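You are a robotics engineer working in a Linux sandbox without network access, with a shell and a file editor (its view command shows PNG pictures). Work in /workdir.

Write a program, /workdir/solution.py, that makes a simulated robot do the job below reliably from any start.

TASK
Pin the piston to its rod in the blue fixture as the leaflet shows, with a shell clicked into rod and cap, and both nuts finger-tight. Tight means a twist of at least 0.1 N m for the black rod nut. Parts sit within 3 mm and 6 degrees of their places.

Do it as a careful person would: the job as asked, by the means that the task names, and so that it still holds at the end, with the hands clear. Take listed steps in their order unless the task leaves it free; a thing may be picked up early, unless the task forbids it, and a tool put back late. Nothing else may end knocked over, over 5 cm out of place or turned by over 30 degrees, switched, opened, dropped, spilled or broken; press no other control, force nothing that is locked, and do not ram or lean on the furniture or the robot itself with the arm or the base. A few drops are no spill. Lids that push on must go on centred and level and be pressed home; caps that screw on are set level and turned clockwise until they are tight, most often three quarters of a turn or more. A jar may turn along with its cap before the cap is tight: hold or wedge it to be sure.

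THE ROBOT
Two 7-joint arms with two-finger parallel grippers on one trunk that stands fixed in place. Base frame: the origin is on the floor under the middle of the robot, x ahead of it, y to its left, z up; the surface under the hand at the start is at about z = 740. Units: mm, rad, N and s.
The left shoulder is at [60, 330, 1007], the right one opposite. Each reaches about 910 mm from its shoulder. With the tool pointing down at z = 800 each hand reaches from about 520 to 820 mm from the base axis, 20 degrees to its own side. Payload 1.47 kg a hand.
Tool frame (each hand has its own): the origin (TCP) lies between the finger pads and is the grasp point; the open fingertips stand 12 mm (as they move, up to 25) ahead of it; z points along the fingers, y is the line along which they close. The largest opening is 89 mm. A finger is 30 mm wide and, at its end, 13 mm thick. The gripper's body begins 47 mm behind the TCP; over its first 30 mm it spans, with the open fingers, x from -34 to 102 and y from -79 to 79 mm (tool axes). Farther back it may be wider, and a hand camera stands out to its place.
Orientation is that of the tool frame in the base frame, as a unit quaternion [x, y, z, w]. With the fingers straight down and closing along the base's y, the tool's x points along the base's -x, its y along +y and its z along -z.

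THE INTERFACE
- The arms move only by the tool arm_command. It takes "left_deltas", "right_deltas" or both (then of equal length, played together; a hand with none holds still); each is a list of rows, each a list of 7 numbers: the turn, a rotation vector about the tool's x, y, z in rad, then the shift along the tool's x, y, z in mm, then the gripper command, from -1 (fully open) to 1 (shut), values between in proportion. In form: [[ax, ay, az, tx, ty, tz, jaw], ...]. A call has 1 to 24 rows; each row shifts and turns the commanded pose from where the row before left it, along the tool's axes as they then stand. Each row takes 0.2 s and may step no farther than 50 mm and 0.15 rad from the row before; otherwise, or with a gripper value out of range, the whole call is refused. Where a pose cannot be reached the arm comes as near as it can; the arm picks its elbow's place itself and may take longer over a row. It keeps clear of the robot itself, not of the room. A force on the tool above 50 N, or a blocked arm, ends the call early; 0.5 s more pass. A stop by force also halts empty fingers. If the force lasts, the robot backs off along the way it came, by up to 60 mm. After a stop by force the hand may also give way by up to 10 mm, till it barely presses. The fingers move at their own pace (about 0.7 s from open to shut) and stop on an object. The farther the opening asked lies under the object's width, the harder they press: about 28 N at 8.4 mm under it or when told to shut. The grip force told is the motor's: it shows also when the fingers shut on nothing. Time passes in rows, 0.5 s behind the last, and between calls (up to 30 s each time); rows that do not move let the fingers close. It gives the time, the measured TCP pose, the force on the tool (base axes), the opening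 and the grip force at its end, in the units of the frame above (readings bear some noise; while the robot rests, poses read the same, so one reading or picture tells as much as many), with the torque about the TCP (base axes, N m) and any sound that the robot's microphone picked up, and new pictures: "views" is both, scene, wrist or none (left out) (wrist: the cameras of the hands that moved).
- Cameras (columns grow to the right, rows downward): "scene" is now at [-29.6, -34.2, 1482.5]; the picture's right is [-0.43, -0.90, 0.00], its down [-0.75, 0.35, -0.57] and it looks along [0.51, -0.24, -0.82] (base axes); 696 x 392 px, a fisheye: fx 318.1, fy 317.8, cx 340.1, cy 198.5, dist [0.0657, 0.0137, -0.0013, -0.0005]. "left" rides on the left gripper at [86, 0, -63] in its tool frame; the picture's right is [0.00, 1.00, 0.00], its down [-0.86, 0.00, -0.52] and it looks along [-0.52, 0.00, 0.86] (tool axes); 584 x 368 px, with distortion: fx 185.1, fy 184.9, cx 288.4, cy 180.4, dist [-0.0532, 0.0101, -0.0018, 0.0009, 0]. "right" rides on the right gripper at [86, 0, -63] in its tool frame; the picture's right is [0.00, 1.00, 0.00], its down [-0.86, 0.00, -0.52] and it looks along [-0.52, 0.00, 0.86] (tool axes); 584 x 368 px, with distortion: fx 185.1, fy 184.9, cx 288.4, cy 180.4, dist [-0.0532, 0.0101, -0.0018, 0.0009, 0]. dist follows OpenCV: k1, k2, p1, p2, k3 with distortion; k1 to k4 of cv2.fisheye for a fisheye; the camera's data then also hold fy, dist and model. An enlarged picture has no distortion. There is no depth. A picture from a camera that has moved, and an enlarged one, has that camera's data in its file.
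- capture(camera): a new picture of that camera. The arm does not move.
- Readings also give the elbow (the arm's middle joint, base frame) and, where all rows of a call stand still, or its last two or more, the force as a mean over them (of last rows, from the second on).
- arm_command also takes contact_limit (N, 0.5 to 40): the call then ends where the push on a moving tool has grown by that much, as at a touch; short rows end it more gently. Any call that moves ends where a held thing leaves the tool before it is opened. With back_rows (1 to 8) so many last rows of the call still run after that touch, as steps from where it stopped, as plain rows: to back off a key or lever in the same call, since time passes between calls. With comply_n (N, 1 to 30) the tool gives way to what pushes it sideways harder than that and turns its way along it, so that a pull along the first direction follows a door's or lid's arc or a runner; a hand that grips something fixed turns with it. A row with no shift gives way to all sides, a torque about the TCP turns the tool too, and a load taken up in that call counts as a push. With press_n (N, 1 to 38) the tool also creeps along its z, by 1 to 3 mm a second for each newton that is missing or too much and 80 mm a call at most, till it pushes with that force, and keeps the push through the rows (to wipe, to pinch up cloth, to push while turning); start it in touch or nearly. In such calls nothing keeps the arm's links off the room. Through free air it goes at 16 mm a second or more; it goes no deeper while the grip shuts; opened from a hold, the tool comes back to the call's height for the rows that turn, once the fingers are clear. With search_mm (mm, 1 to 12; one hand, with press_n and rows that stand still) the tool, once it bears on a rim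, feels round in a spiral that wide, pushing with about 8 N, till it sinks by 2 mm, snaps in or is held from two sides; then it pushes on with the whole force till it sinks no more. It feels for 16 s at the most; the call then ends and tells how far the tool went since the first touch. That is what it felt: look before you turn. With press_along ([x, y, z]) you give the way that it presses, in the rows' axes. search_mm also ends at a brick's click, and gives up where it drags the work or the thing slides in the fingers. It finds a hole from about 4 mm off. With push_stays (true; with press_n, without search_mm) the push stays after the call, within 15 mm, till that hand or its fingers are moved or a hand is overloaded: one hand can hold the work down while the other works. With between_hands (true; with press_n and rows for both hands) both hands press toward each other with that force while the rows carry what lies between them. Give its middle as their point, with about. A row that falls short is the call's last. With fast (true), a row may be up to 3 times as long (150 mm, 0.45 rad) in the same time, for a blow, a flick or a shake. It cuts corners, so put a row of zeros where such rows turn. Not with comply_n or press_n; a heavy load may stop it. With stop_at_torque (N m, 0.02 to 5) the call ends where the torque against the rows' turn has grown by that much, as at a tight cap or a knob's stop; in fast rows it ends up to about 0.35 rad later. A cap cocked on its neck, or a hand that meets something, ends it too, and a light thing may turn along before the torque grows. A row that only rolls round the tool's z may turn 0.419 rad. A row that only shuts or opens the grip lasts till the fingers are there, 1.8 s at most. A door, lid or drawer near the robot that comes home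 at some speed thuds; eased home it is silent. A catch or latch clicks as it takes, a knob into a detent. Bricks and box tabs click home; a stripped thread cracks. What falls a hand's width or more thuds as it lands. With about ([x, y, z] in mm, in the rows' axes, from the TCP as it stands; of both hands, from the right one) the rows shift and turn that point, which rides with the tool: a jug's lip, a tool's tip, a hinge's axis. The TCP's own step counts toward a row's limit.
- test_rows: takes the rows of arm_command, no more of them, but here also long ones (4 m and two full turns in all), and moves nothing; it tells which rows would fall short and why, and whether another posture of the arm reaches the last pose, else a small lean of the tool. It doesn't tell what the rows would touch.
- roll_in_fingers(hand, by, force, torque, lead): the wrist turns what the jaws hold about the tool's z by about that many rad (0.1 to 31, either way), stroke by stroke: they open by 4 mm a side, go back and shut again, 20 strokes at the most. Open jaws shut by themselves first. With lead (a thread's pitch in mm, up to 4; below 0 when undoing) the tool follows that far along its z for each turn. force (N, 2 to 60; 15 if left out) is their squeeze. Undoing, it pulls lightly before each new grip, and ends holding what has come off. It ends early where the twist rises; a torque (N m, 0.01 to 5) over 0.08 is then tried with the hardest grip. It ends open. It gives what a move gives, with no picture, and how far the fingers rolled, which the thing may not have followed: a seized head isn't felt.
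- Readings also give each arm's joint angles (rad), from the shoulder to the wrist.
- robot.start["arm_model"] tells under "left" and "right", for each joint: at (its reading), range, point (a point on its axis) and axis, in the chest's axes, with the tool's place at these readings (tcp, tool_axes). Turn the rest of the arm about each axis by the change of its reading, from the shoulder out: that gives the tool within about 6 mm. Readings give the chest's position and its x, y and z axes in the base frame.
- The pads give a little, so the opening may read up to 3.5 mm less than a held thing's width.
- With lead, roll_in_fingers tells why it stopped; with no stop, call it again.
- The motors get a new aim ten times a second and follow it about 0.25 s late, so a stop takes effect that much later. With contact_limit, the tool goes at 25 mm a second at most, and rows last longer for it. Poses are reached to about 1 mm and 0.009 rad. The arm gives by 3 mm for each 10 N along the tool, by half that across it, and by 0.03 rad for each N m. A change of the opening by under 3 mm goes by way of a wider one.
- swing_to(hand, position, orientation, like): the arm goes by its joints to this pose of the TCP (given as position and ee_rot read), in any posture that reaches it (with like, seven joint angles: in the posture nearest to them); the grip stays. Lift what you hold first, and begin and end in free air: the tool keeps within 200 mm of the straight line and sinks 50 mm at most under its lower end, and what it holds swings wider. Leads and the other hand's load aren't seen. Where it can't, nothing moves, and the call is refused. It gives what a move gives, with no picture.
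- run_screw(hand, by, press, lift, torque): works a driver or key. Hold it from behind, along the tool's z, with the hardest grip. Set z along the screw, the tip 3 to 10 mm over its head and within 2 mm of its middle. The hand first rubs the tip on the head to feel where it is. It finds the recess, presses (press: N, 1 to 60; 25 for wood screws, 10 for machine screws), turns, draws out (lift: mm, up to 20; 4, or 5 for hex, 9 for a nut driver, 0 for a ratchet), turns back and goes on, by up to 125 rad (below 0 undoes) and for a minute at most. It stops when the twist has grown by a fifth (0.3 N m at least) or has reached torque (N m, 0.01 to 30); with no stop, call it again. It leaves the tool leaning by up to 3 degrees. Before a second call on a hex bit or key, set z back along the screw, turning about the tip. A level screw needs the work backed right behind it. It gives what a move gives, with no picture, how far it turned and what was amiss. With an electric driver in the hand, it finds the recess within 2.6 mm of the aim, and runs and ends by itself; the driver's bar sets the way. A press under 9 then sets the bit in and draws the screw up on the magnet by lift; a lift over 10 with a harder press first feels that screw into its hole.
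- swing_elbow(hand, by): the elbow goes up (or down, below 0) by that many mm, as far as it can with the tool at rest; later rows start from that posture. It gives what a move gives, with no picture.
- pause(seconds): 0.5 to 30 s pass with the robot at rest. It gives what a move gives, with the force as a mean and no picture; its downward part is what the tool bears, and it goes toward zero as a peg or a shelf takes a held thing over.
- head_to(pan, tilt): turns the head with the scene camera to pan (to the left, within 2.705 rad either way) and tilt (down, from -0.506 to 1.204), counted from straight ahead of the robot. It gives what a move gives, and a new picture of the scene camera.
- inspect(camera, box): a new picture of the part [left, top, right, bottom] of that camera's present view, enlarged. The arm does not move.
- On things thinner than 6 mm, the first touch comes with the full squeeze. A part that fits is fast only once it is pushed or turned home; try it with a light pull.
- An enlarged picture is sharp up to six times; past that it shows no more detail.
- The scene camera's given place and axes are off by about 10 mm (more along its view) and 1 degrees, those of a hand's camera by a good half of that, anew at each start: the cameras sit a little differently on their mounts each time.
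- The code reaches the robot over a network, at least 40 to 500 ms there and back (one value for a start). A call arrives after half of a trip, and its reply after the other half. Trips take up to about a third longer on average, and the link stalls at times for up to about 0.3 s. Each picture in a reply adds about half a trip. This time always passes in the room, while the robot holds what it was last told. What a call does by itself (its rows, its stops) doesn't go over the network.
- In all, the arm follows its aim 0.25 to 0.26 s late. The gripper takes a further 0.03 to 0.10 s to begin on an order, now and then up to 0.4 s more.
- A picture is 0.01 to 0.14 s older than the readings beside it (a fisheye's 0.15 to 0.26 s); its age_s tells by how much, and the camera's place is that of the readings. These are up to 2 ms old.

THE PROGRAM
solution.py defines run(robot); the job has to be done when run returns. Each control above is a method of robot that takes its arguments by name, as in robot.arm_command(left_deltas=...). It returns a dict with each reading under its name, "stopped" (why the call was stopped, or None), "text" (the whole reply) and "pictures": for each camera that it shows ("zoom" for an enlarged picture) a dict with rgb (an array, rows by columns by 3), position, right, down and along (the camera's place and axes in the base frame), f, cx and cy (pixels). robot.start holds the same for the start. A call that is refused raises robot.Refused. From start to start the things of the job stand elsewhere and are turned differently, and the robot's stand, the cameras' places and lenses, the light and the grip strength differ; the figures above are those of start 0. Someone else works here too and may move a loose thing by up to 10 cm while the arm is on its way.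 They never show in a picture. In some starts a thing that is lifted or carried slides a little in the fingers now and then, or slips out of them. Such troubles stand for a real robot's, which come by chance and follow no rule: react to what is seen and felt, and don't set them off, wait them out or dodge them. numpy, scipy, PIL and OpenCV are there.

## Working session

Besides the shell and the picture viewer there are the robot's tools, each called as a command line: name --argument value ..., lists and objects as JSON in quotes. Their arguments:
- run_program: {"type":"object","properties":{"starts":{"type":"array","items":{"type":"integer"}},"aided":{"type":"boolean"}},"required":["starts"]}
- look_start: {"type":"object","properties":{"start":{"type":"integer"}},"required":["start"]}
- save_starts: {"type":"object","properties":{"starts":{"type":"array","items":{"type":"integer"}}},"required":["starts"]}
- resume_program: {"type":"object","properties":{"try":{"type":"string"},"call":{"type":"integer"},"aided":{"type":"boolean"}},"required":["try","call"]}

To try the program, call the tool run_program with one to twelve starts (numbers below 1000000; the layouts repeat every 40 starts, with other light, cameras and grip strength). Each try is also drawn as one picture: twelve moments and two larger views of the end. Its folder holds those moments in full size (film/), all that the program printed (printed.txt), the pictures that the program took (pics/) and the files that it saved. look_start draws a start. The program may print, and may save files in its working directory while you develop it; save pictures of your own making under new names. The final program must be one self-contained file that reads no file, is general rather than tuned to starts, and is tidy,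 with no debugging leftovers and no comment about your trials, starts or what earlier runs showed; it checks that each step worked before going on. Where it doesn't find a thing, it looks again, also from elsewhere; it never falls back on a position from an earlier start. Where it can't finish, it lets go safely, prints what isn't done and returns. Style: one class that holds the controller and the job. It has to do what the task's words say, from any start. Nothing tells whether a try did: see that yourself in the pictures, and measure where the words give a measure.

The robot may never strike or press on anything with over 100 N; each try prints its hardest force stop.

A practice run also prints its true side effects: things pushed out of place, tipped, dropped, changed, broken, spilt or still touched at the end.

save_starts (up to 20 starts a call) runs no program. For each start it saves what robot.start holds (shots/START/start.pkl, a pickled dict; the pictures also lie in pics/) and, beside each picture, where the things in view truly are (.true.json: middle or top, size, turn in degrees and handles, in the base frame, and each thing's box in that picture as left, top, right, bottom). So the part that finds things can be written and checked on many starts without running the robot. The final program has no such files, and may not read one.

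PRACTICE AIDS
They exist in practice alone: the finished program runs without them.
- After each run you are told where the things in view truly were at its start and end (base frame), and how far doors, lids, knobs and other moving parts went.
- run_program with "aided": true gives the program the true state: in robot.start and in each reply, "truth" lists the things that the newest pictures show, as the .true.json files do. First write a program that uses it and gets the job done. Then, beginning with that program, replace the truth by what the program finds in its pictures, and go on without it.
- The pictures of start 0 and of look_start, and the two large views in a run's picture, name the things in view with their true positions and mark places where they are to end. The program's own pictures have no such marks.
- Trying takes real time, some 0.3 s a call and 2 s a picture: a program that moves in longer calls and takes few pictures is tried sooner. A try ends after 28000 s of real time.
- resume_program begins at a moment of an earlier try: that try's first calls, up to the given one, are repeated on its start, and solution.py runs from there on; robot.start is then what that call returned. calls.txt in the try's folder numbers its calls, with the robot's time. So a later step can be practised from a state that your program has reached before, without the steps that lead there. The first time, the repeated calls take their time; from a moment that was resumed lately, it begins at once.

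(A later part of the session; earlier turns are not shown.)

View /workdir/pics/m1.png

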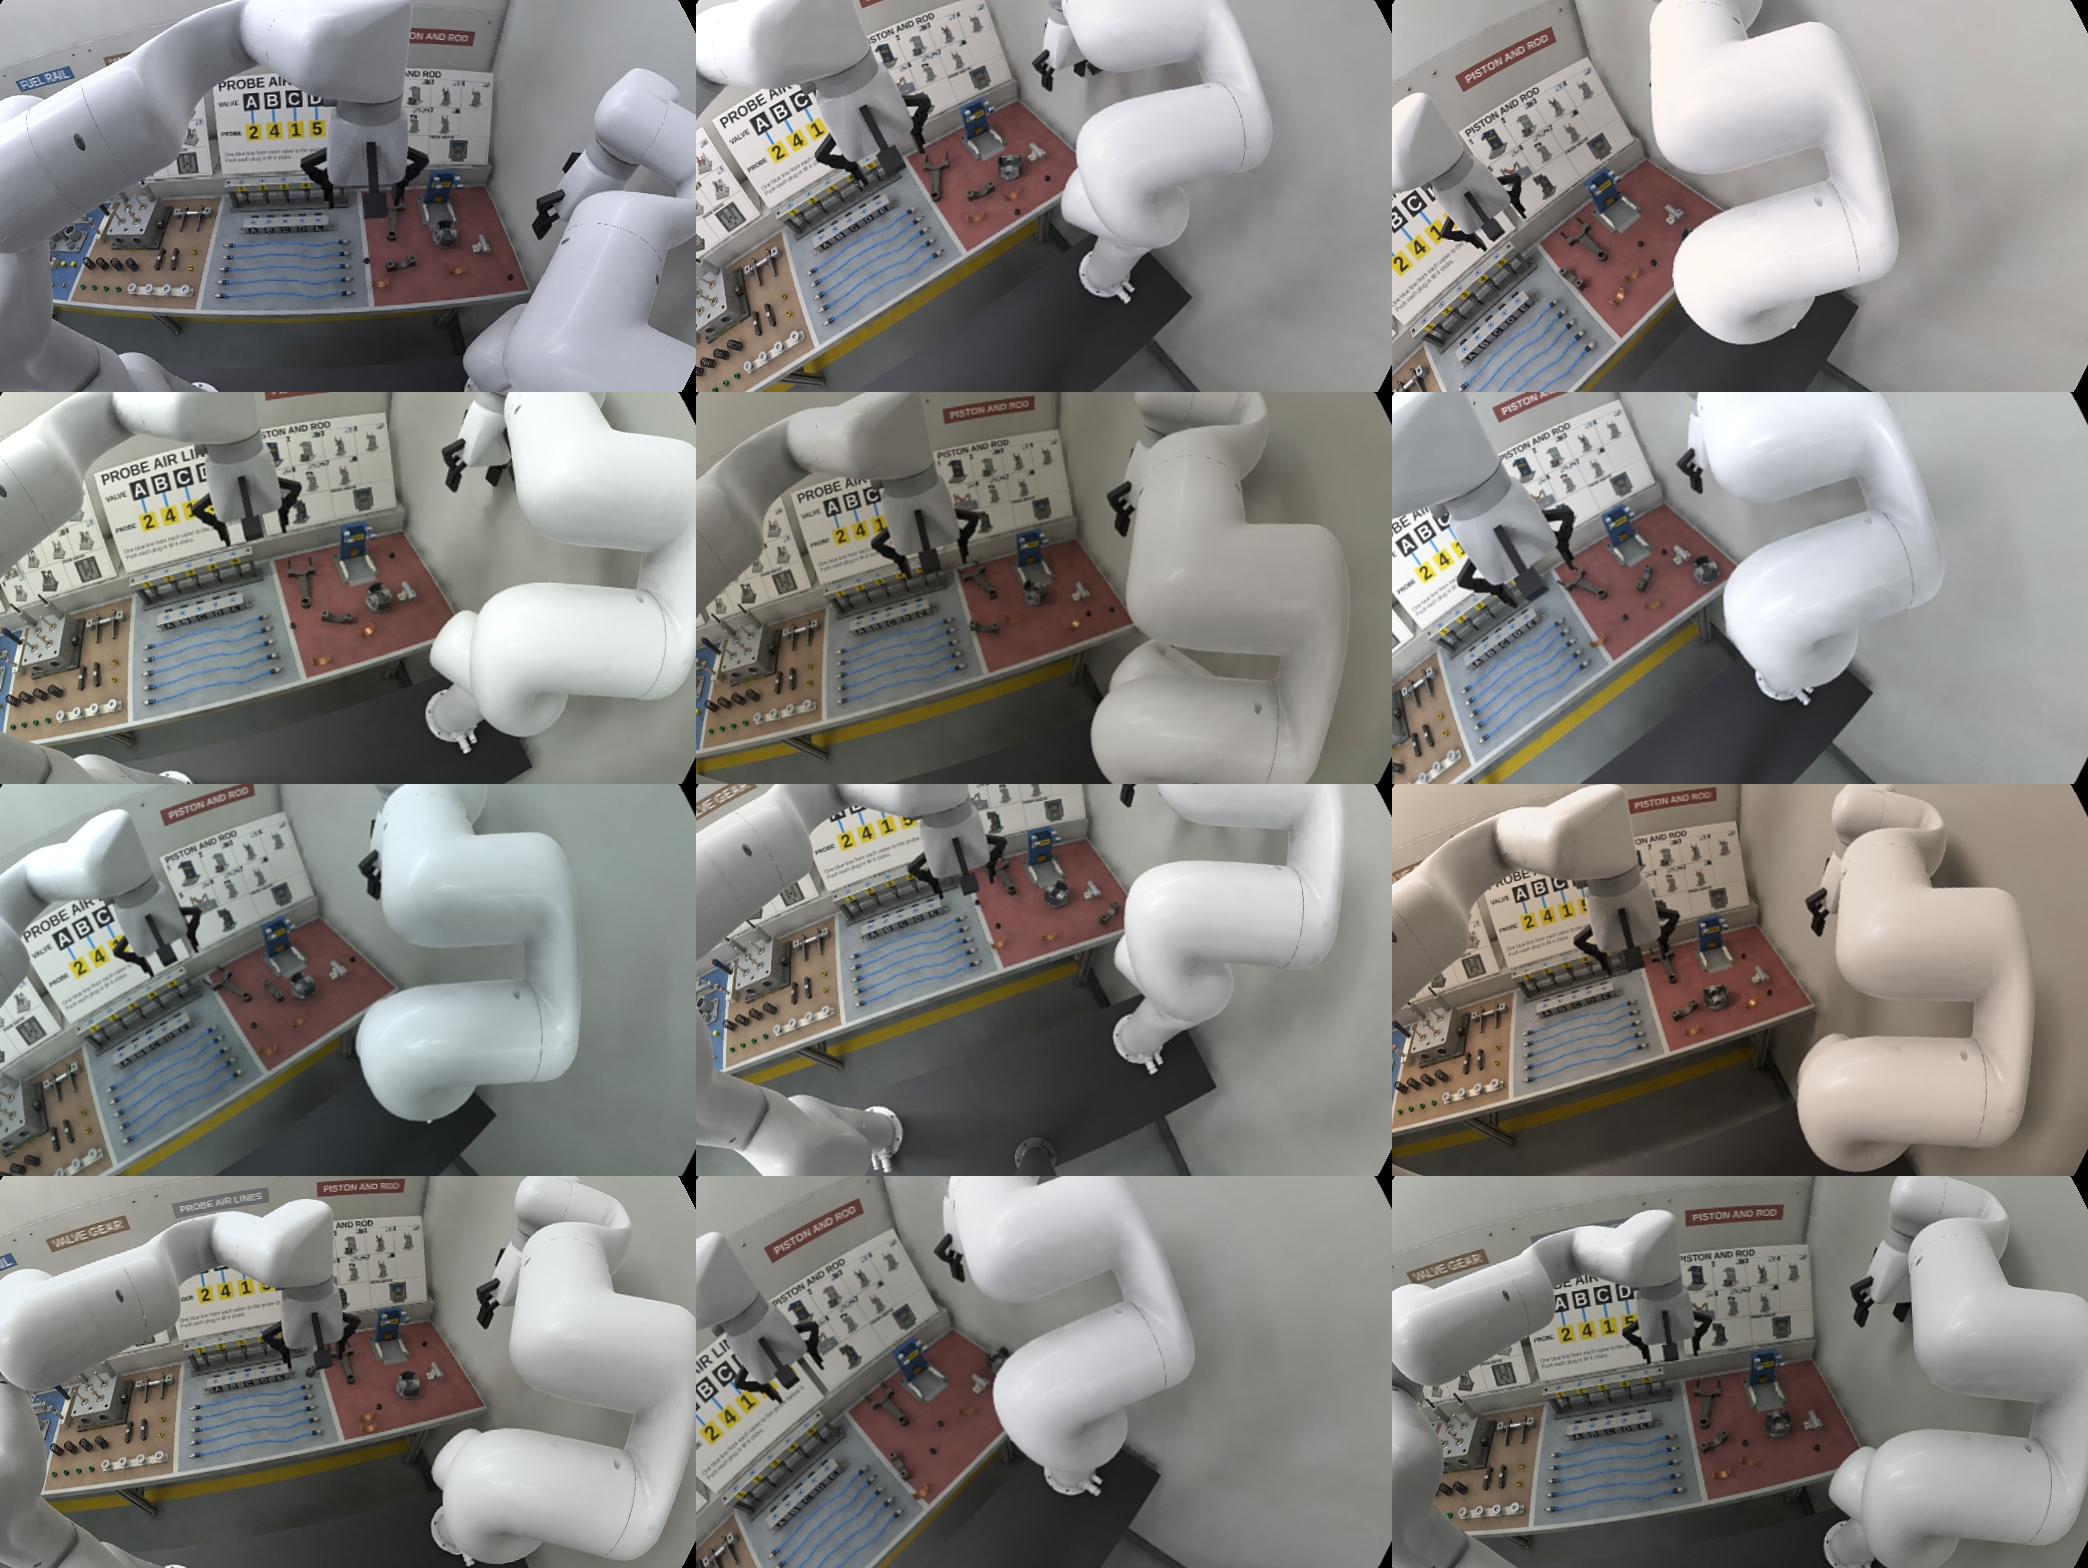

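```bash
mkdir -p /workdir/dev; cd /workdir; cat > dev/base.py <<'E'
import numpy as np, cv2, pickle
from scipy.spatial.transform import Rotation as Rot
def Rz(a): return Rot.from_rotvec([0,0,a]).as_matrix()
def Ry(a): return Rot.from_rotvec([0,a,0]).as_matrix()
def Rx(a): return Rot.from_rotvec([a,0,0]).as_matrix()
DOWN=np.diag([-1.,1,-1])
class B:
    def __init__(s,robot):
        s.r=robot; s.last=robot.start; s.jaw={'left':-1.,'right':-1.}; s.n=0
    def pose(s,h):
        return np.array(s.last[h+'_position'],float), Rot.from_quat(s.last[h+'_ee_rot']).as_matrix()
    def rows(s,h,p,R,jaw,step=45,turn=0.14,p0=None,R0=None):
        if p0 is None: p0,R0=s.pose(h)
        p=np.array(p,float)
        rv=Rot.from_matrix(R0.T@R).as_rotvec()
        n=max(1,int(np.ceil(max(np.linalg.norm(p-p0)/step,np.linalg.norm(rv)/turn))))
        out=[];Rc=R0
        for i in range(n):
            out.append([*(rv/n),*(Rc.T@((p-p0)/n)),jaw]); Rc=Rc@Rot.from_rotvec(rv/n).as_matrix()
        return [[float(x) for x in r] for r in out]
    def cmd(s,h,rows,**k):
        for i in range(0,len(rows),24):
            s.last=s.r.arm_command(**{h+'_deltas':rows[i:i+24]},**k)
            if s.last['stopped']: print('STOP',s.last['stopped']); break
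        return s.last
    def go(s,h,p,R=None,jaw=None,step=45,**k):
        if R is None: R=s.pose(h)[1]
        if jaw is not None: s.jaw[h]=jaw
        s.cmd(h,s.rows(h,p,R,s.jaw[h],step),**k)
        q,Q=s.pose(h)
        print('go',h,np.round(p,1),'err',np.round(q-p,2),np.round(np.degrees(Rot.from_matrix(Q@R.T).as_rotvec()),2),'F',s.last[h+'_force'],'gap',s.last[h+'_finger_gap'],'t',s.last['time'])
        return s.last
    def save(s,name,d):
        pickle.dump({k:v for k,v in d.items()},open(name+'.pkl','wb'))
E
cat > dev/e1.py <<'E'
def run(robot):
    b=B(robot)
    b.go('left',[380,200,1060],DOWN)
    # leaflet
    R=Ry(-np.radians(55))@DOWN
    b.go('right',[450,-260,1050],DOWN)
    b.go('right',[600,-255,1020],R)
    r=robot.capture(camera='right'); print(r['text'])
    for box in [[130,40,290,150],[290,40,450,150],[130,130,290,240],[290,130,450,240]]:
        r=robot.inspect(camera='right',box=box); print(r['text'],{k:(v if k!='rgb' else v.shape) for k,v in r['pictures']['zoom'].items()})
    b.go('right',[450,-260,1050],DOWN)
    b.go('right',[520,-270,900],DOWN)
    r=robot.capture(camera='right')
    r=robot.inspect(camera='right',box=[200,100,380,260])
    b.go('right',[400,-500,1050],DOWN)
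    r=robot.head_to(pan=-0.28,tilt=0.65); print(r['text'])
    r=robot.inspect(camera='scene',box=[260,110,420,230])
E
cat dev/base.py dev/e1.py > solution.py
```

```text
(no output)
```

run_program --starts '[0]' --aided true

```text
start 0: the program ran to its end; ended at 17 s after 15 calls; force stops 1, the hardest at 62 N; side effects: none; picture: runs/004_start0/film.png
truly, at the start (base frame, mm): piston middle [338.0, -302.0, 765.0], turned -79.0 degrees; connecting rod middle [494.0, -71.0, 750.0], turned -96.0 degrees; piston pin middle [410.0, -371.0, 767.0], turned -90.0 degrees; rod cap middle [378.0, -176.0, 754.0], turned 71.0 degrees; bearing shell middle [361.0, -74.0, 750.0], turned -72.0 degrees; bearing shell middle [316.0, -109.0, 750.0], turned -90.0 degrees; black rod nut middle [293.0, -183.0, 745.0], turned -175.0 degrees; black rod nut middle [488.0, -158.0, 745.0], turned -92.0 degrees; air line plug middle [380.0, 28.0, 746.0], turned 90.0 degrees; air line plug middle [420.0, 28.0, 746.0], turned 90.0 degrees; air line plug middle [340.0, 28.0, 746.0], turned 90.0 degrees; air line plug middle [460.0, 28.0, 746.0], turned 90.0 degrees; air line plug middle [300.0, 28.0, 746.0], turned 90.0 degrees
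truly, at the end (base frame, mm): piston middle [338.0, -302.0, 765.0], turned -79.0 degrees; connecting rod middle [494.0, -71.0, 750.0], turned -96.0 degrees; piston pin middle [410.0, -371.0, 767.0], turned -90.0 degrees; rod cap middle [378.0, -176.0, 754.0], turned 71.0 degrees; bearing shell middle [361.0, -74.0, 750.0], turned -72.0 degrees; bearing shell middle [316.0, -109.0, 750.0], turned -90.0 degrees; black rod nut middle [293.0, -183.0, 745.0], turned -175.0 degrees; black rod nut middle [488.0, -158.0, 745.0], turned -92.0 degrees; air line plug middle [380.0, 28.0, 746.0], turned 90.0 degrees; air line plug middle [340.0, 28.0, 746.0], turned 90.0 degrees; air line plug middle [420.0, 28.0, 746.0], turned 90.0 degrees; air line plug middle [300.0, 28.0, 746.0], turned 90.0 degrees; air line plug middle [460.0, 28.0, 746.0], turned 90.0 degrees; piston and rod leaflet middle [777.0, -256.0, 953.0], turned -90.0 degrees; air line chart middle [777.0, 197.0, 953.0], turned -90.0 degrees
0.8] [ 0.    0.33 -0.26] F [0.0, -0.6, 0.8] gap 88.8 t 6.0
taken
3.16 times; it has an f, cx and cy of its own {'position': array([ 498.1, -256.2,  985.3]), 'right': array([ 0.0063,  1.    , -0.0017]), 'down': array([0.0693, 0.0012, 0.9976]), 'along': array([ 0.9976, -0.0064, -0.0692]), 'f': 585.1, 'cx': 554.7, 'cy': 468.3, 'age_s': 0.026, 'rgb': (372, 584, 3)}
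3.17 times; it has an f, cx and cy of its own {'position': array([ 498.1, -256.2,  985.3]), 'right': array([ 0.0062,  1.    , -0.0016]), 'down': array([0.0692, 0.0012, 0.9976]), 'along': array([ 0.9976, -0.0063, -0.0692]), 'f': 587.3, 'cx': 19.5, 'cy': 468.7, 'age_s': 0.039, 'rgb': (372, 584, 3)}
3.24 times; it has an f, cx and cy of its own {'position': array([ 498.1, -256.2,  985.3]), 'right': array([ 0.0062,  1.    , -0.0015]), 'down': array([0.0693, 0.0011, 0.9976]), 'along': array([ 0.9976, -0.0063, -0.0693]), 'f': 599.6, 'cx': 557.6, 'cy': 169.2, 'age_s': 0.018, 'rgb': (372, 584, 3)}
3.25 times; it has an f, cx and cy of its own {'position': array([ 498.1, -256.2,  985.3]), 'right': array([ 0.0061,  1.    , -0.0015]), 'down': array([0.0693, 0.001 , 0.9976]), 'along': array([ 0.9976, -0.0063, -0.0693]), 'f': 600.9, 'cx': 16.0, 'cy': 169.0, 'age_s': 0.02, 'rgb': (372, 584, 3)}
go right [ 450 -260 1050] err [ 1.3  1.1 -2. ] [ 0.  -0.8  0. ] F [-0.5, 0.5, -0.9] gap 88.8 t 10.0
go right [ 520 -270  900] err [ 0.4 -1.7 -2.7] [0.   0.8  0.11] F [1.1, -0.4, -0.3] gap 88.8 t 11.6
STOP stopped in row 7 (right hand): the force on the tool passed its limit at 62 N (the readings are from after the stop); the commanded pose is now the measured one
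go right [ 400 -500 1050] err [ 28.4  77.3 -41.5] [-0.11  1.6   4.7 ] F [2.0, 0.9, 1.0] gap 82.9 t 15.1
time: 16.5
left_position: [379.7, 200.2, 1058.4]
left_ee_rot: [0.0, 1.0, 0.0, 0.0]
left_force: [0.1, -0.9, -0.5]
left_torque: [-0.02, 0.02, -0.01]
left_finger_gap: 88.9
left_gripper_force: 0.1
left_joint angles: [0.546, -0.461, -0.127, 2.215, -0.058, 1.384, -2.698]
left_elbow: [-8.2, 379.7, 1294.5]
right_position: [428.3, -422.3, 1007.9]
right_ee_rot: [-0.039, 0.999, 0.003, -0.013]
right_force: [-0.5, -0.1, 0.0]
right_torque: [0.01, 0.0, 0.03]
right_finger_gap: 78.6
right_gripper_force: 0.0
right_joint angles: [-1.56, -0.726, 1.018, 2.189, 0.592, 1.443, 2.283]
right_elbow: [102.8, -155.6, 1241.7]
chest position: [0.1, 0.2, 1006.9]
chest axes: [[1.0, 0.0, 0.0], [0.0, 1.0, 0.0], [0.0, 0.0, 1.0]]
head pan, tilt: [-0.281, 0.651]
stops so far: 1, the hardest at 62 N
```

```bash
cd /workdir; cat runs/004_start0/printed.txt | head -8; cat runs/004_start0/calls.txt; ls runs/004_start0 runs/004_start0/*/
```

```text
go left [ 380  200 1060] err [-1.   0.8 -1.4] [-0.11  0.    0.11] F [0.6, -0.1, 0.1] gap 88.9 t 2.0
go right [ 450 -260 1050] err [-0.1  1.3  0.9] [0.   0.11 0.11] F [-0.4, 0.1, 0.7] gap 88.8 t 3.8
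go right [ 600 -255 1020] err [-0.7 -2.8  0.8] [ 0.    0.33 -0.26] F [0.0, -0.6, 0.8] gap 88.8 t 6.0
taken
3.16 times; it has an f, cx and cy of its own {'position': array([ 498.1, -256.2,  985.3]), 'right': array([ 0.0063,  1.    , -0.0017]), 'down': array([0.0693, 0.0012, 0.9976]), 'along': array([ 0.9976, -0.0064, -0.0692]), 'f': 585.1, 'cx': 554.7, 'cy': 468.3, 'age_s': 0.026, 'rgb': (372, 584, 3)}
3.17 times; it has an f, cx and cy of its own {'position': array([ 498.1, -256.2,  985.3]), 'right': array([ 0.0062,  1.    , -0.0016]), 'down': array([0.0692, 0.0012, 0.9976]), 'along': array([ 0.9976, -0.0063, -0.0692]), 'f': 587.3, 'cx': 19.5, 'cy': 468.7, 'age_s': 0.039, 'rgb': (372, 584, 3)}
3.24 times; it has an f, cx and cy of its own {'position': array([ 498.1, -256.2,  985.3]), 'right': array([ 0.0062,  1.    , -0.0015]), 'down': array([0.0693, 0.0011, 0.9976]), 'along': array([ 0.9976, -0.0063, -0.0693]), 'f': 599.6, 'cx': 557.6, 'cy': 169.2, 'age_s': 0.018, 'rgb': (372, 584, 3)}
3.25 times; it has an f, cx and cy of its own {'position': array([ 498.1, -256.2,  985.3]), 'right': array([ 0.0061,  1.    , -0.0015]), 'down': array([0.0693, 0.001 , 0.9976]), 'along': array([ 0.9976, -0.0063, -0.0693]), 'f': 600.9, 'cx': 16.0, 'cy': 169.0, 'age_s': 0.02, 'rgb': (372, 584, 3)}
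1 2.0 s arm_command
2 3.8 s arm_command
3 6.0 s arm_command
4 6.2 s capture
5 6.6 s inspect
6 7.0 s inspect
7 7.4 s inspect
8 7.7 s inspect
9 10.0 s arm_command
10 11.6 s arm_command
11 11.8 s capture
12 12.4 s inspect
13 15.1 s arm_command
14 16.5 s head_to
15 16.9 s inspect
runs/004_start0:
calls.txt
film
film.png
pics
printed.txt
solution.py

runs/004_start0/film/:
00_0s.png
01_0s.png
02_6s.png
03_6s.png
04_6s.png
05_12s.png
06_12s.png
07_17s.png
08_17s.png
09_17s.png
10_17s.png
11_17s.png

runs/004_start0/pics/:
000_left.json
000_left.png
000_right.json
000_right.png
000_scene.json
000_scene.png
005_right.json
005_right.png
006_zoom.json
006_zoom.png
007_zoom.json
007_zoom.png
008_zoom.json
008_zoom.png
009_zoom.json
009_zoom.png
013_right.json
013_right.png
014_zoom.json
014_zoom.png
016_scene.json
016_scene.png
017_zoom.json
017_zoom.png
```

View /workdir/runs/004_start0/film.png

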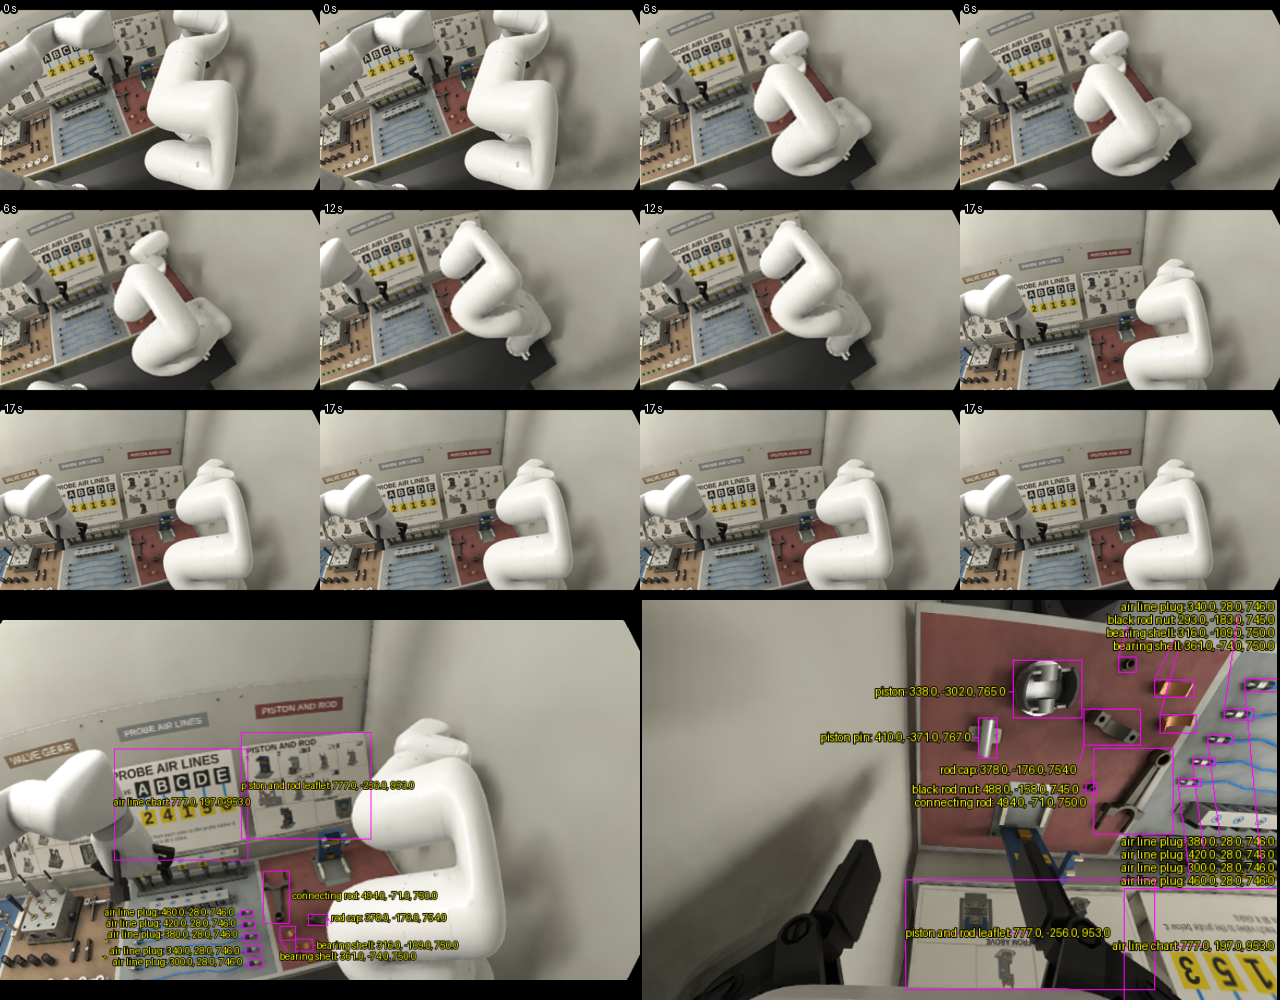

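```bash
cd /workdir; python3 -c "
from PIL import Image
p='runs/004_start0/pics/'
ims=[Image.open(p+f'{n}.png').rotate(0) for n in ['006_zoom','007_zoom','008_zoom','009_zoom','005_right','017_zoom','013_right','014_zoom']]
W=Image.new('RGB',(700*2,400*4))
for i,m in enumerate(ims): W.paste(m,((i%2)*700,(i//2)*400))
W.save('pics/m1.png')
"
```

```text
(no output)
```

View /workdir/pics/m1.png

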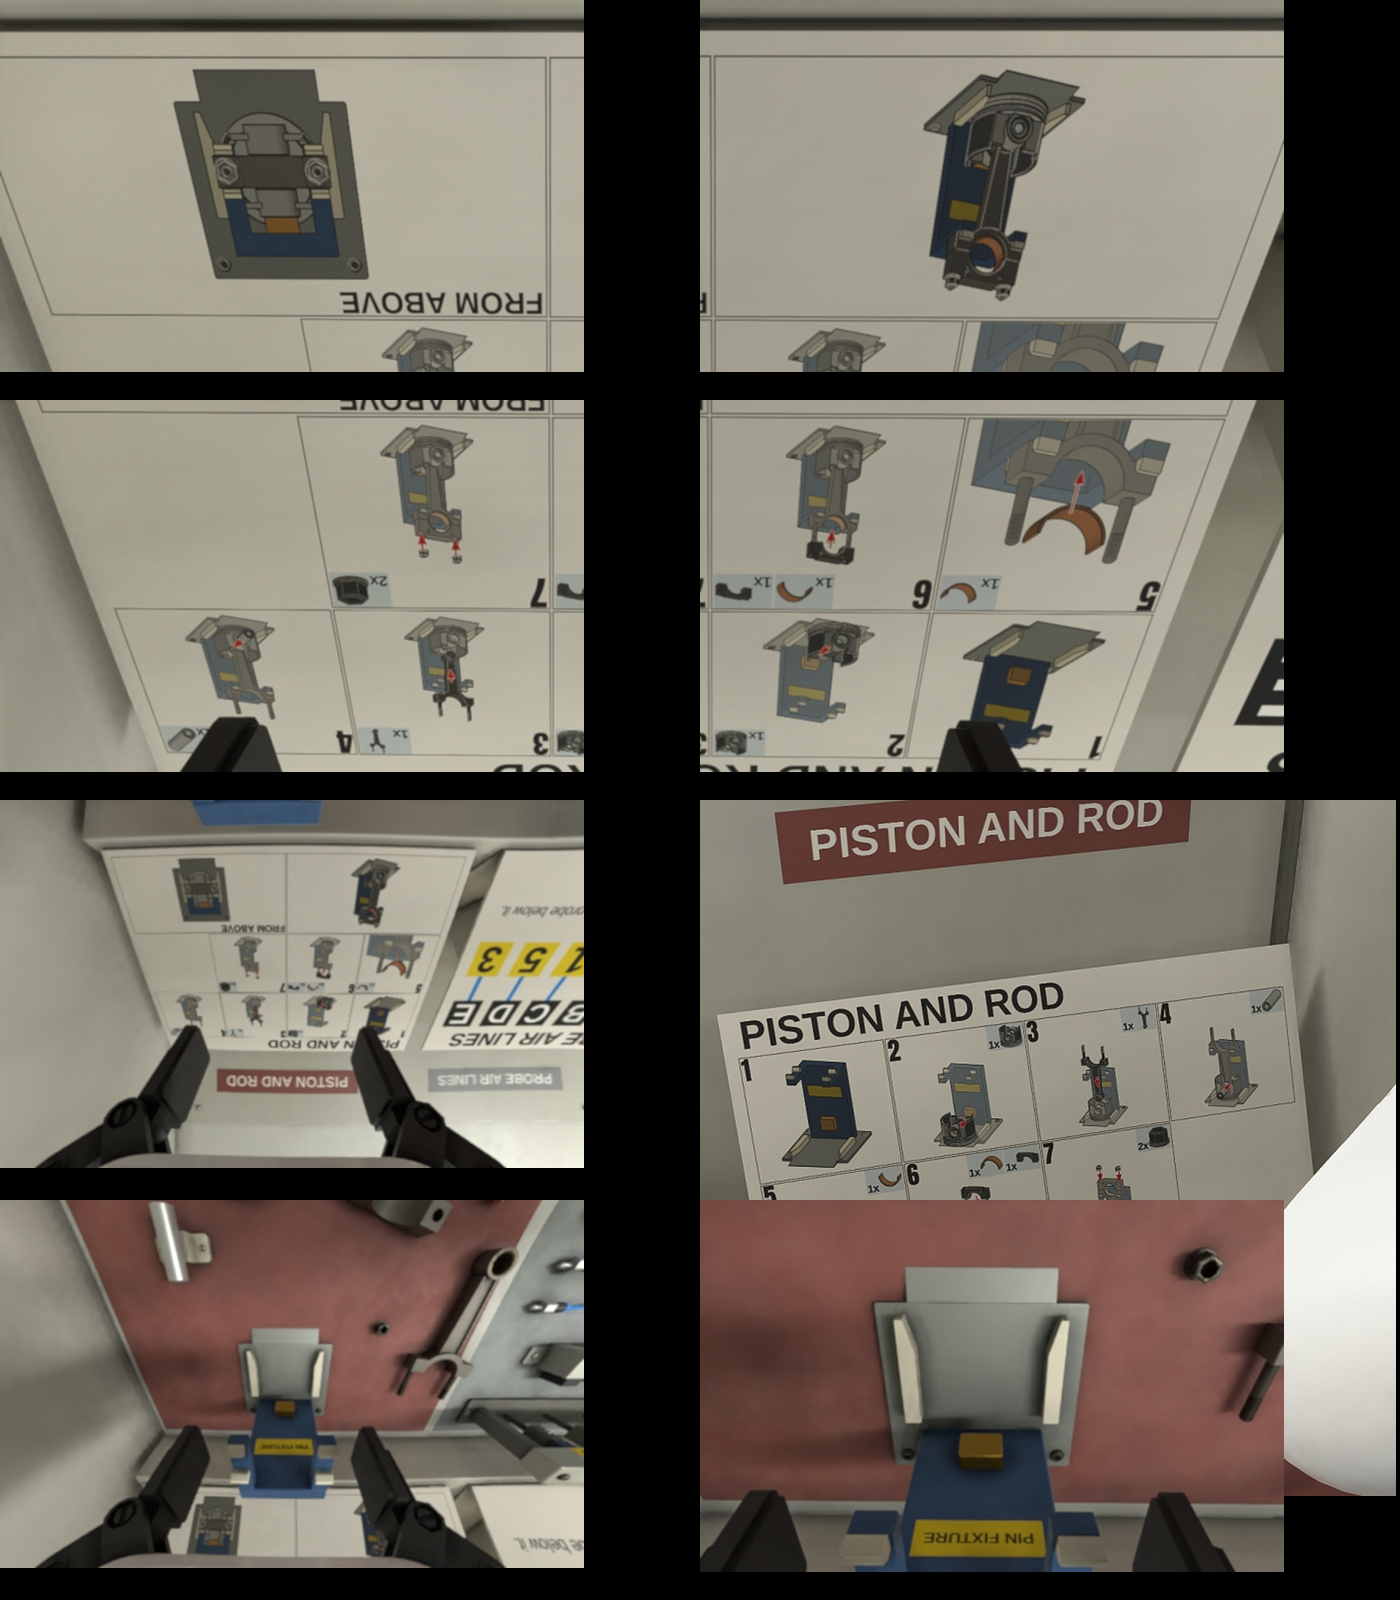

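```bash
cd /workdir; cat >> dev/base.py <<'E'
CAMP=np.array([86.,0,-63]); CAMR=np.array([[0,1,0],[-0.8551,0,-0.5185],[-0.5185,0,0.8551]]).T
def proj(pic,P):
    P=np.atleast_2d(P)-pic['position']
    x=P@pic['right']/(P@pic['along']); y=P@pic['down']/(P@pic['along'])
    d=pic.get('dist')
    if d is not None and pic.get('model')=='radial':
        r2=x*x+y*y; k=1+d[0]*r2+d[1]*r2*r2
        x,y=x*k+2*d[2]*x*y+d[3]*(r2+2*x*x), y*k+d[2]*(r2+2*y*y)+2*d[3]*x*y
    elif d is not None:
        r=np.hypot(x,y); t=np.arctan(r); k=t*(1+d[0]*t**2+d[1]*t**4+d[2]*t**6+d[3]*t**8)/r; x,y=x*k,y*k
    return np.c_[pic['cx']+pic['f']*x,pic['cy']+pic.get('fy',pic['f'])*y]
def zoom_at(b,h,P,half):
    p,R=b.pose(h); st=b.r.start['pictures'][h]
    C=R@CAMR
    pic=dict(st,position=p+R@CAMP,right=C[:,0],down=C[:,1],along=C[:,2])
    u,v=proj(pic,P)[0]; d=np.linalg.norm(np.array(P)-pic['position'])
    w=max(half*185/d,30); hh=w*0.8
    box=[max(0,u-w),max(0,v-hh),min(583,u+w),min(367,v+hh)]
    r=b.r.inspect(camera=h,box=[int(x) for x in box])
    z=r['pictures']['zoom']; print('zoom',P,[int(x) for x in box],r['text'][:12],z['rgb'].shape)
    return z
def look_pose(P,dist,yaw,elev):
    """tool pose with camera looking at P, from azimuth (camera heading yaw), elevation below the horizon"""
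    R=Rz(yaw)@Ry(-(np.radians(58.77)-elev))@DOWN
    C=R@CAMR
    return np.array(P,float)-dist*C[:,2]-R@CAMP,R
E
cat > dev/e2.py <<'E'
def run(robot):
    b=B(robot)
    b.go('left',[380,200,1060],DOWN)
    R=Ry(-np.radians(55))@DOWN
    b.go('right',[450,-260,1050],DOWN)
    b.go('right',[640,-255,1100],R)
    robot.capture(camera='right')
    def L(u,v): # leaflet point, u from left 0..1, v from top 0..1
        return [777+(0.5-v)*60,-256+(0.5-u)*420,953+(0.5-v)*300]
    for u in [.14,.38,.62,.86]:
        zoom_at(b,'right',L(u,.25),60)
    for u in [.14,.38,.62]:
        zoom_at(b,'right',L(u,.52),60)
    for u in [.25,.75]:
        zoom_at(b,'right',L(u,.83),65)
    b.go('right',[450,-260,1050],DOWN)
    rad=np.radians
    for P,d,yaw,el,half in [([590,-270,800],300,0,30,110),([590,-270,800],300,-40,35,110),([590,-270,860],220,0,85,70),([570,-270,760],230,0,58,70),
           ([338,-302,765],170,0,85,50),([338,-302,765],170,-45,50,50),([338,-302,765],170,-80,45,50),([410,-371,767],170,-70,50,45),
           ([378,-176,754],170,0,85,50),([378,-176,754],170,-19,45,50),([361,-74,750],170,18,45,35),([361,-74,750],170,18,85,35),([494,-71,750],190,0,85,110),([494,-71,750],190,-70,45,110),([488,-158,745],160,0,50,15)]:
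        p,R=look_pose(P,d,rad(yaw),rad(el))
        print(p)
        if p[2]<830: p,R=look_pose(P,d+(830-p[2])/np.sin(rad(el)),rad(yaw),rad(el))
        q,_=b.pose('right')
        b.go('right',[q[0],q[1],980]); b.go('right',[p[0],p[1],max(p[2],980)],R)
        b.go('right',p,R)
        zoom_at(b,'right',P,half)
E
cat dev/base.py dev/e2.py > solution.py; python3 -c "
exec(open('dev/base.py').read())
rad=np.radians
for P,d,yaw,el,half in [([590,-270,800],300,0,30,110),([590,-270,800],300,-40,35,110),([590,-270,860],220,0,85,70),([570,-270,760],230,0,58,70),
           ([338,-302,765],170,0,85,50),([338,-302,765],170,-45,50,50),([338,-302,765],170,-80,45,50),([410,-371,767],170,-70,50,45),
           ([378,-176,754],170,0,85,50),([378,-176,754],170,-19,45,50),([361,-74,750],170,18,45,35),([361,-74,750],170,18,85,35),([494,-71,750],190,0,85,110),([494,-71,750],190,-70,45,110),([488,-158,745],160,0,50,15)]:
    p,R=look_pose(P,d,rad(yaw),rad(el)); print(P,p.round(),R[:,2].round(2))
"
```

```text
[590, -270, 800] [ 436. -270.  936.] [ 0.48  0.   -0.88]
[590, -270, 800] [ 481. -179.  949.] [ 0.31 -0.26 -0.92]
[590, -270, 860] [ 620. -270.  985.] [-0.44  0.   -0.9 ]
[570, -270, 760] [ 535. -270.  893.] [ 0.01  0.   -1.  ]
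[338, -302, 765] [ 372. -302.  840.] [-0.44  0.   -0.9 ]
[338, -302, 765] [ 328. -292.  846.] [ 0.11 -0.11 -0.99]
[338, -302, 765] [ 334. -281.  844.] [ 0.04 -0.23 -0.97]
[410, -371, 767] [ 405. -357.  848.] [ 0.05 -0.14 -0.99]
[378, -176, 754] [ 412. -176.  829.] [-0.44  0.   -0.9 ]
[378, -176, 754] [ 357. -169.  833.] [ 0.23 -0.08 -0.97]
[361, -74, 750] [340. -81. 829.] [ 0.23  0.07 -0.97]
[361, -74, 750] [394. -63. 825.] [-0.42 -0.14 -0.9 ]
[494, -71, 750] [527. -71. 845.] [-0.44  0.   -0.9 ]
[494, -71, 750] [482. -37. 844.] [ 0.08 -0.22 -0.97]
[488, -158, 745] [ 480. -158.  818.] [ 0.15  0.   -0.99]
```

```bash
cd /workdir; sed -i 's/(\[570,-270,760\],230,0,58,70)/([570,-270,760],270,0,58,70)/' dev/e2.py; cat dev/base.py dev/e2.py > solution.py
```

```text
(no output)
```

run_program --starts '[0]' --aided true

```text
start 0: the program ran to its end; ended at 83 s after 74 calls; force stops 0; side effects: none; picture: runs/005_start0/film.png
truly, at the start (base frame, mm): piston middle [338.0, -302.0, 765.0], turned -79.0 degrees; connecting rod middle [494.0, -71.0, 750.0], turned -96.0 degrees; piston pin middle [410.0, -371.0, 767.0], turned -90.0 degrees; rod cap middle [378.0, -176.0, 754.0], turned 71.0 degrees; bearing shell middle [361.0, -74.0, 750.0], turned -72.0 degrees; bearing shell middle [316.0, -109.0, 750.0], turned -90.0 degrees; black rod nut middle [293.0, -183.0, 745.0], turned -175.0 degrees; black rod nut middle [488.0, -158.0, 745.0], turned -92.0 degrees; air line plug middle [380.0, 28.0, 746.0], turned 90.0 degrees; air line plug middle [420.0, 28.0, 746.0], turned 90.0 degrees; air line plug middle [340.0, 28.0, 746.0], turned 90.0 degrees; air line plug middle [460.0, 28.0, 746.0], turned 90.0 degrees; air line plug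 middle [300.0, 28.0, 746.0], turned 90.0 degrees
truly, at the end (base frame, mm): piston middle [338.0, -302.0, 765.0], turned -79.0 degrees; connecting rod middle [494.0, -71.0, 750.0], turned -96.0 degrees; piston pin middle [410.0, -371.0, 767.0], turned -90.0 degrees; rod cap middle [454.0, -235.0, 754.0], turned 55.0 degrees; bearing shell middle [361.0, -74.0, 750.0], turned -72.0 degrees; bearing shell middle [316.0, -109.0, 750.0], turned -90.0 degrees; black rod nut middle [293.0, -183.0, 745.0], turned -175.0 degrees; black rod nut middle [488.0, -158.0, 745.0], turned -92.0 degrees; air line plug middle [460.0, 28.0, 746.0], turned 90.0 degrees; air line plug middle [420.0, 28.0, 746.0], turned 90.0 degrees; air line plug middle [380.0, 28.0, 746.0], turned 90.0 degrees; air line plug middle [340.0, 28.0, 746.0], turned 90.0 degrees; air line plug middle [300.0, 28.0, 746.0], turned 90.0 degrees; piston and rod leaflet middle [777.0, -256.0, 953.0], turned -90.0 degrees; air line chart middle [777.0, 197.0, 953.0], turned -90.0 degrees
0.1, 0.3, -0.4] gap 88.8 t 57.6
go right [ 357.5 -168.9  980. ] err [-1.89 -1.26 -0.9 ] [-0.06 -0.08  0.2 ] F [-0.5, -0.2, -0.8] gap 88.8 t 59.6
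go right [ 357.5 -168.9  833.5] err [ -1.69  -0.86 130.51] [0.19 0.12 0.36] F [-0.3, -0.3, -0.4] gap 88.8 t 60.5
zoom [378, -176, 754] [255, 90, 322, 143] 6.88 times;  (372, 584, 3)
[340.37277213 -80.70219261 829.48913007]
go right [ 355.8 -169.8  980. ] err [0.4 0.6 1.2] [-0.13 -0.09 -0.01] F [0.6, 0.2, -0.2] gap 88.8 t 61.9
go right [339.9 -80.9 980. ] err [  9.81 -52.44   0.1 ] [ -0.07   0.08 -22.28] F [-0.3, -0.2, -0.6] gap 88.8 t 63.2
go right [339.9 -80.9 830. ] err [  9.81 -52.64 150.1 ] [  0.04   0.1  -22.27] F [0.1, 0.1, 0.3] gap 88.8 t 64.2
zoom [361, -74, 750] [299, 76, 359, 124] 7.45 times;  (372, 584, 3)
[393.79250554 -63.34506906 824.83346672]
go right [ 349.7 -133.5  980. ] err [0.  0.  0.1] [-0.11  0.   -0.01] F [1.2, 0.4, -0.2] gap 88.8 t 65.5
go right [393.4 -63.5 980. ] err [-0.76 -1.32 -0.2 ] [-0.04 -0.02  0.08] F [-0.6, -0.6, -0.1] gap 88.8 t 67.5
go right [393.4 -63.5 830. ] err [ 2.84  0.48 -0.1 ] [ 0.03  0.1  -0.06] F [0.2, -0.4, 0.0] gap 88.8 t 69.1
zoom [361, -74, 750] [251, 147, 325, 207] 6.17 times;  (372, 584, 3)
[526.73657668 -71.         844.75771068]
go right [396.2 -63.  980. ] err [-2.1  0.8 -0.6] [ 0.19 -0.31  0.1 ] F [0.7, 0.1, -0.5] gap 88.8 t 71.0
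go right [526.7 -71.  980. ] err [ 0.36  0.2  -3.1 ] [-0.25  0.26 -0.06] F [-0.4, -0.3, 0.2] gap 88.8 t 72.6
go right [526.7 -71.  844.8] err [-0.44  3.3   0.54] [ 0.22  0.01 -0.05] F [-0.8, -0.1, 0.6] gap 88.8 t 73.9
zoom [494, -71, 750] [178, 95, 391, 266] 2.11 times;  (372, 584, 3)
[481.74493612 -37.32948872 843.63128358]
go right [526.3 -67.7 980. ] err [-0.1 -4.5  0.4] [-0.11 -0.22  0.03] F [0.2, -0.6, -1.0] gap 88.8 t 75.7
go right [481.7 -37.3 980. ] err [ 42.36 -33.47   0.3 ] [23.52 33.69 64.7 ] F [0.0, 0.0, -0.3] gap 88.8 t 76.7
go right [481.7 -37.3 843.6] err [ 41.46 -33.37 135.97] [23.26 33.22 64.31] F [-0.4, -0.5, -0.5] gap 88.8 t 77.6
zoom [494, -71, 750] [226, 121, 352, 222] 3.64 times;  (372, 584, 3)
[ 479.74985143 -158.          818.41647298]
go right [523.2 -70.7 980. ] err [0.  0.4 0.6] [0. 0. 0.] F [-0.2, 0.8, 0.7] gap 88.8 t 79.0
go right [ 470. -158.  980.] err [-1.43  0.1  -0.5 ] [ 0.25 -0.29 -0.21] F [-0.2, -0.3, -0.3] gap 88.8 t 80.8
go right [ 470. -158.  830.] err [ 1.97 -1.8  -1.2 ] [-0.12  0.51  0.11] F [0.4, -0.1, 0.4] gap 88.8 t 82.3
zoom [488, -158, 745] [260, 156, 320, 204] 7.72 times;  (372, 584, 3)
```

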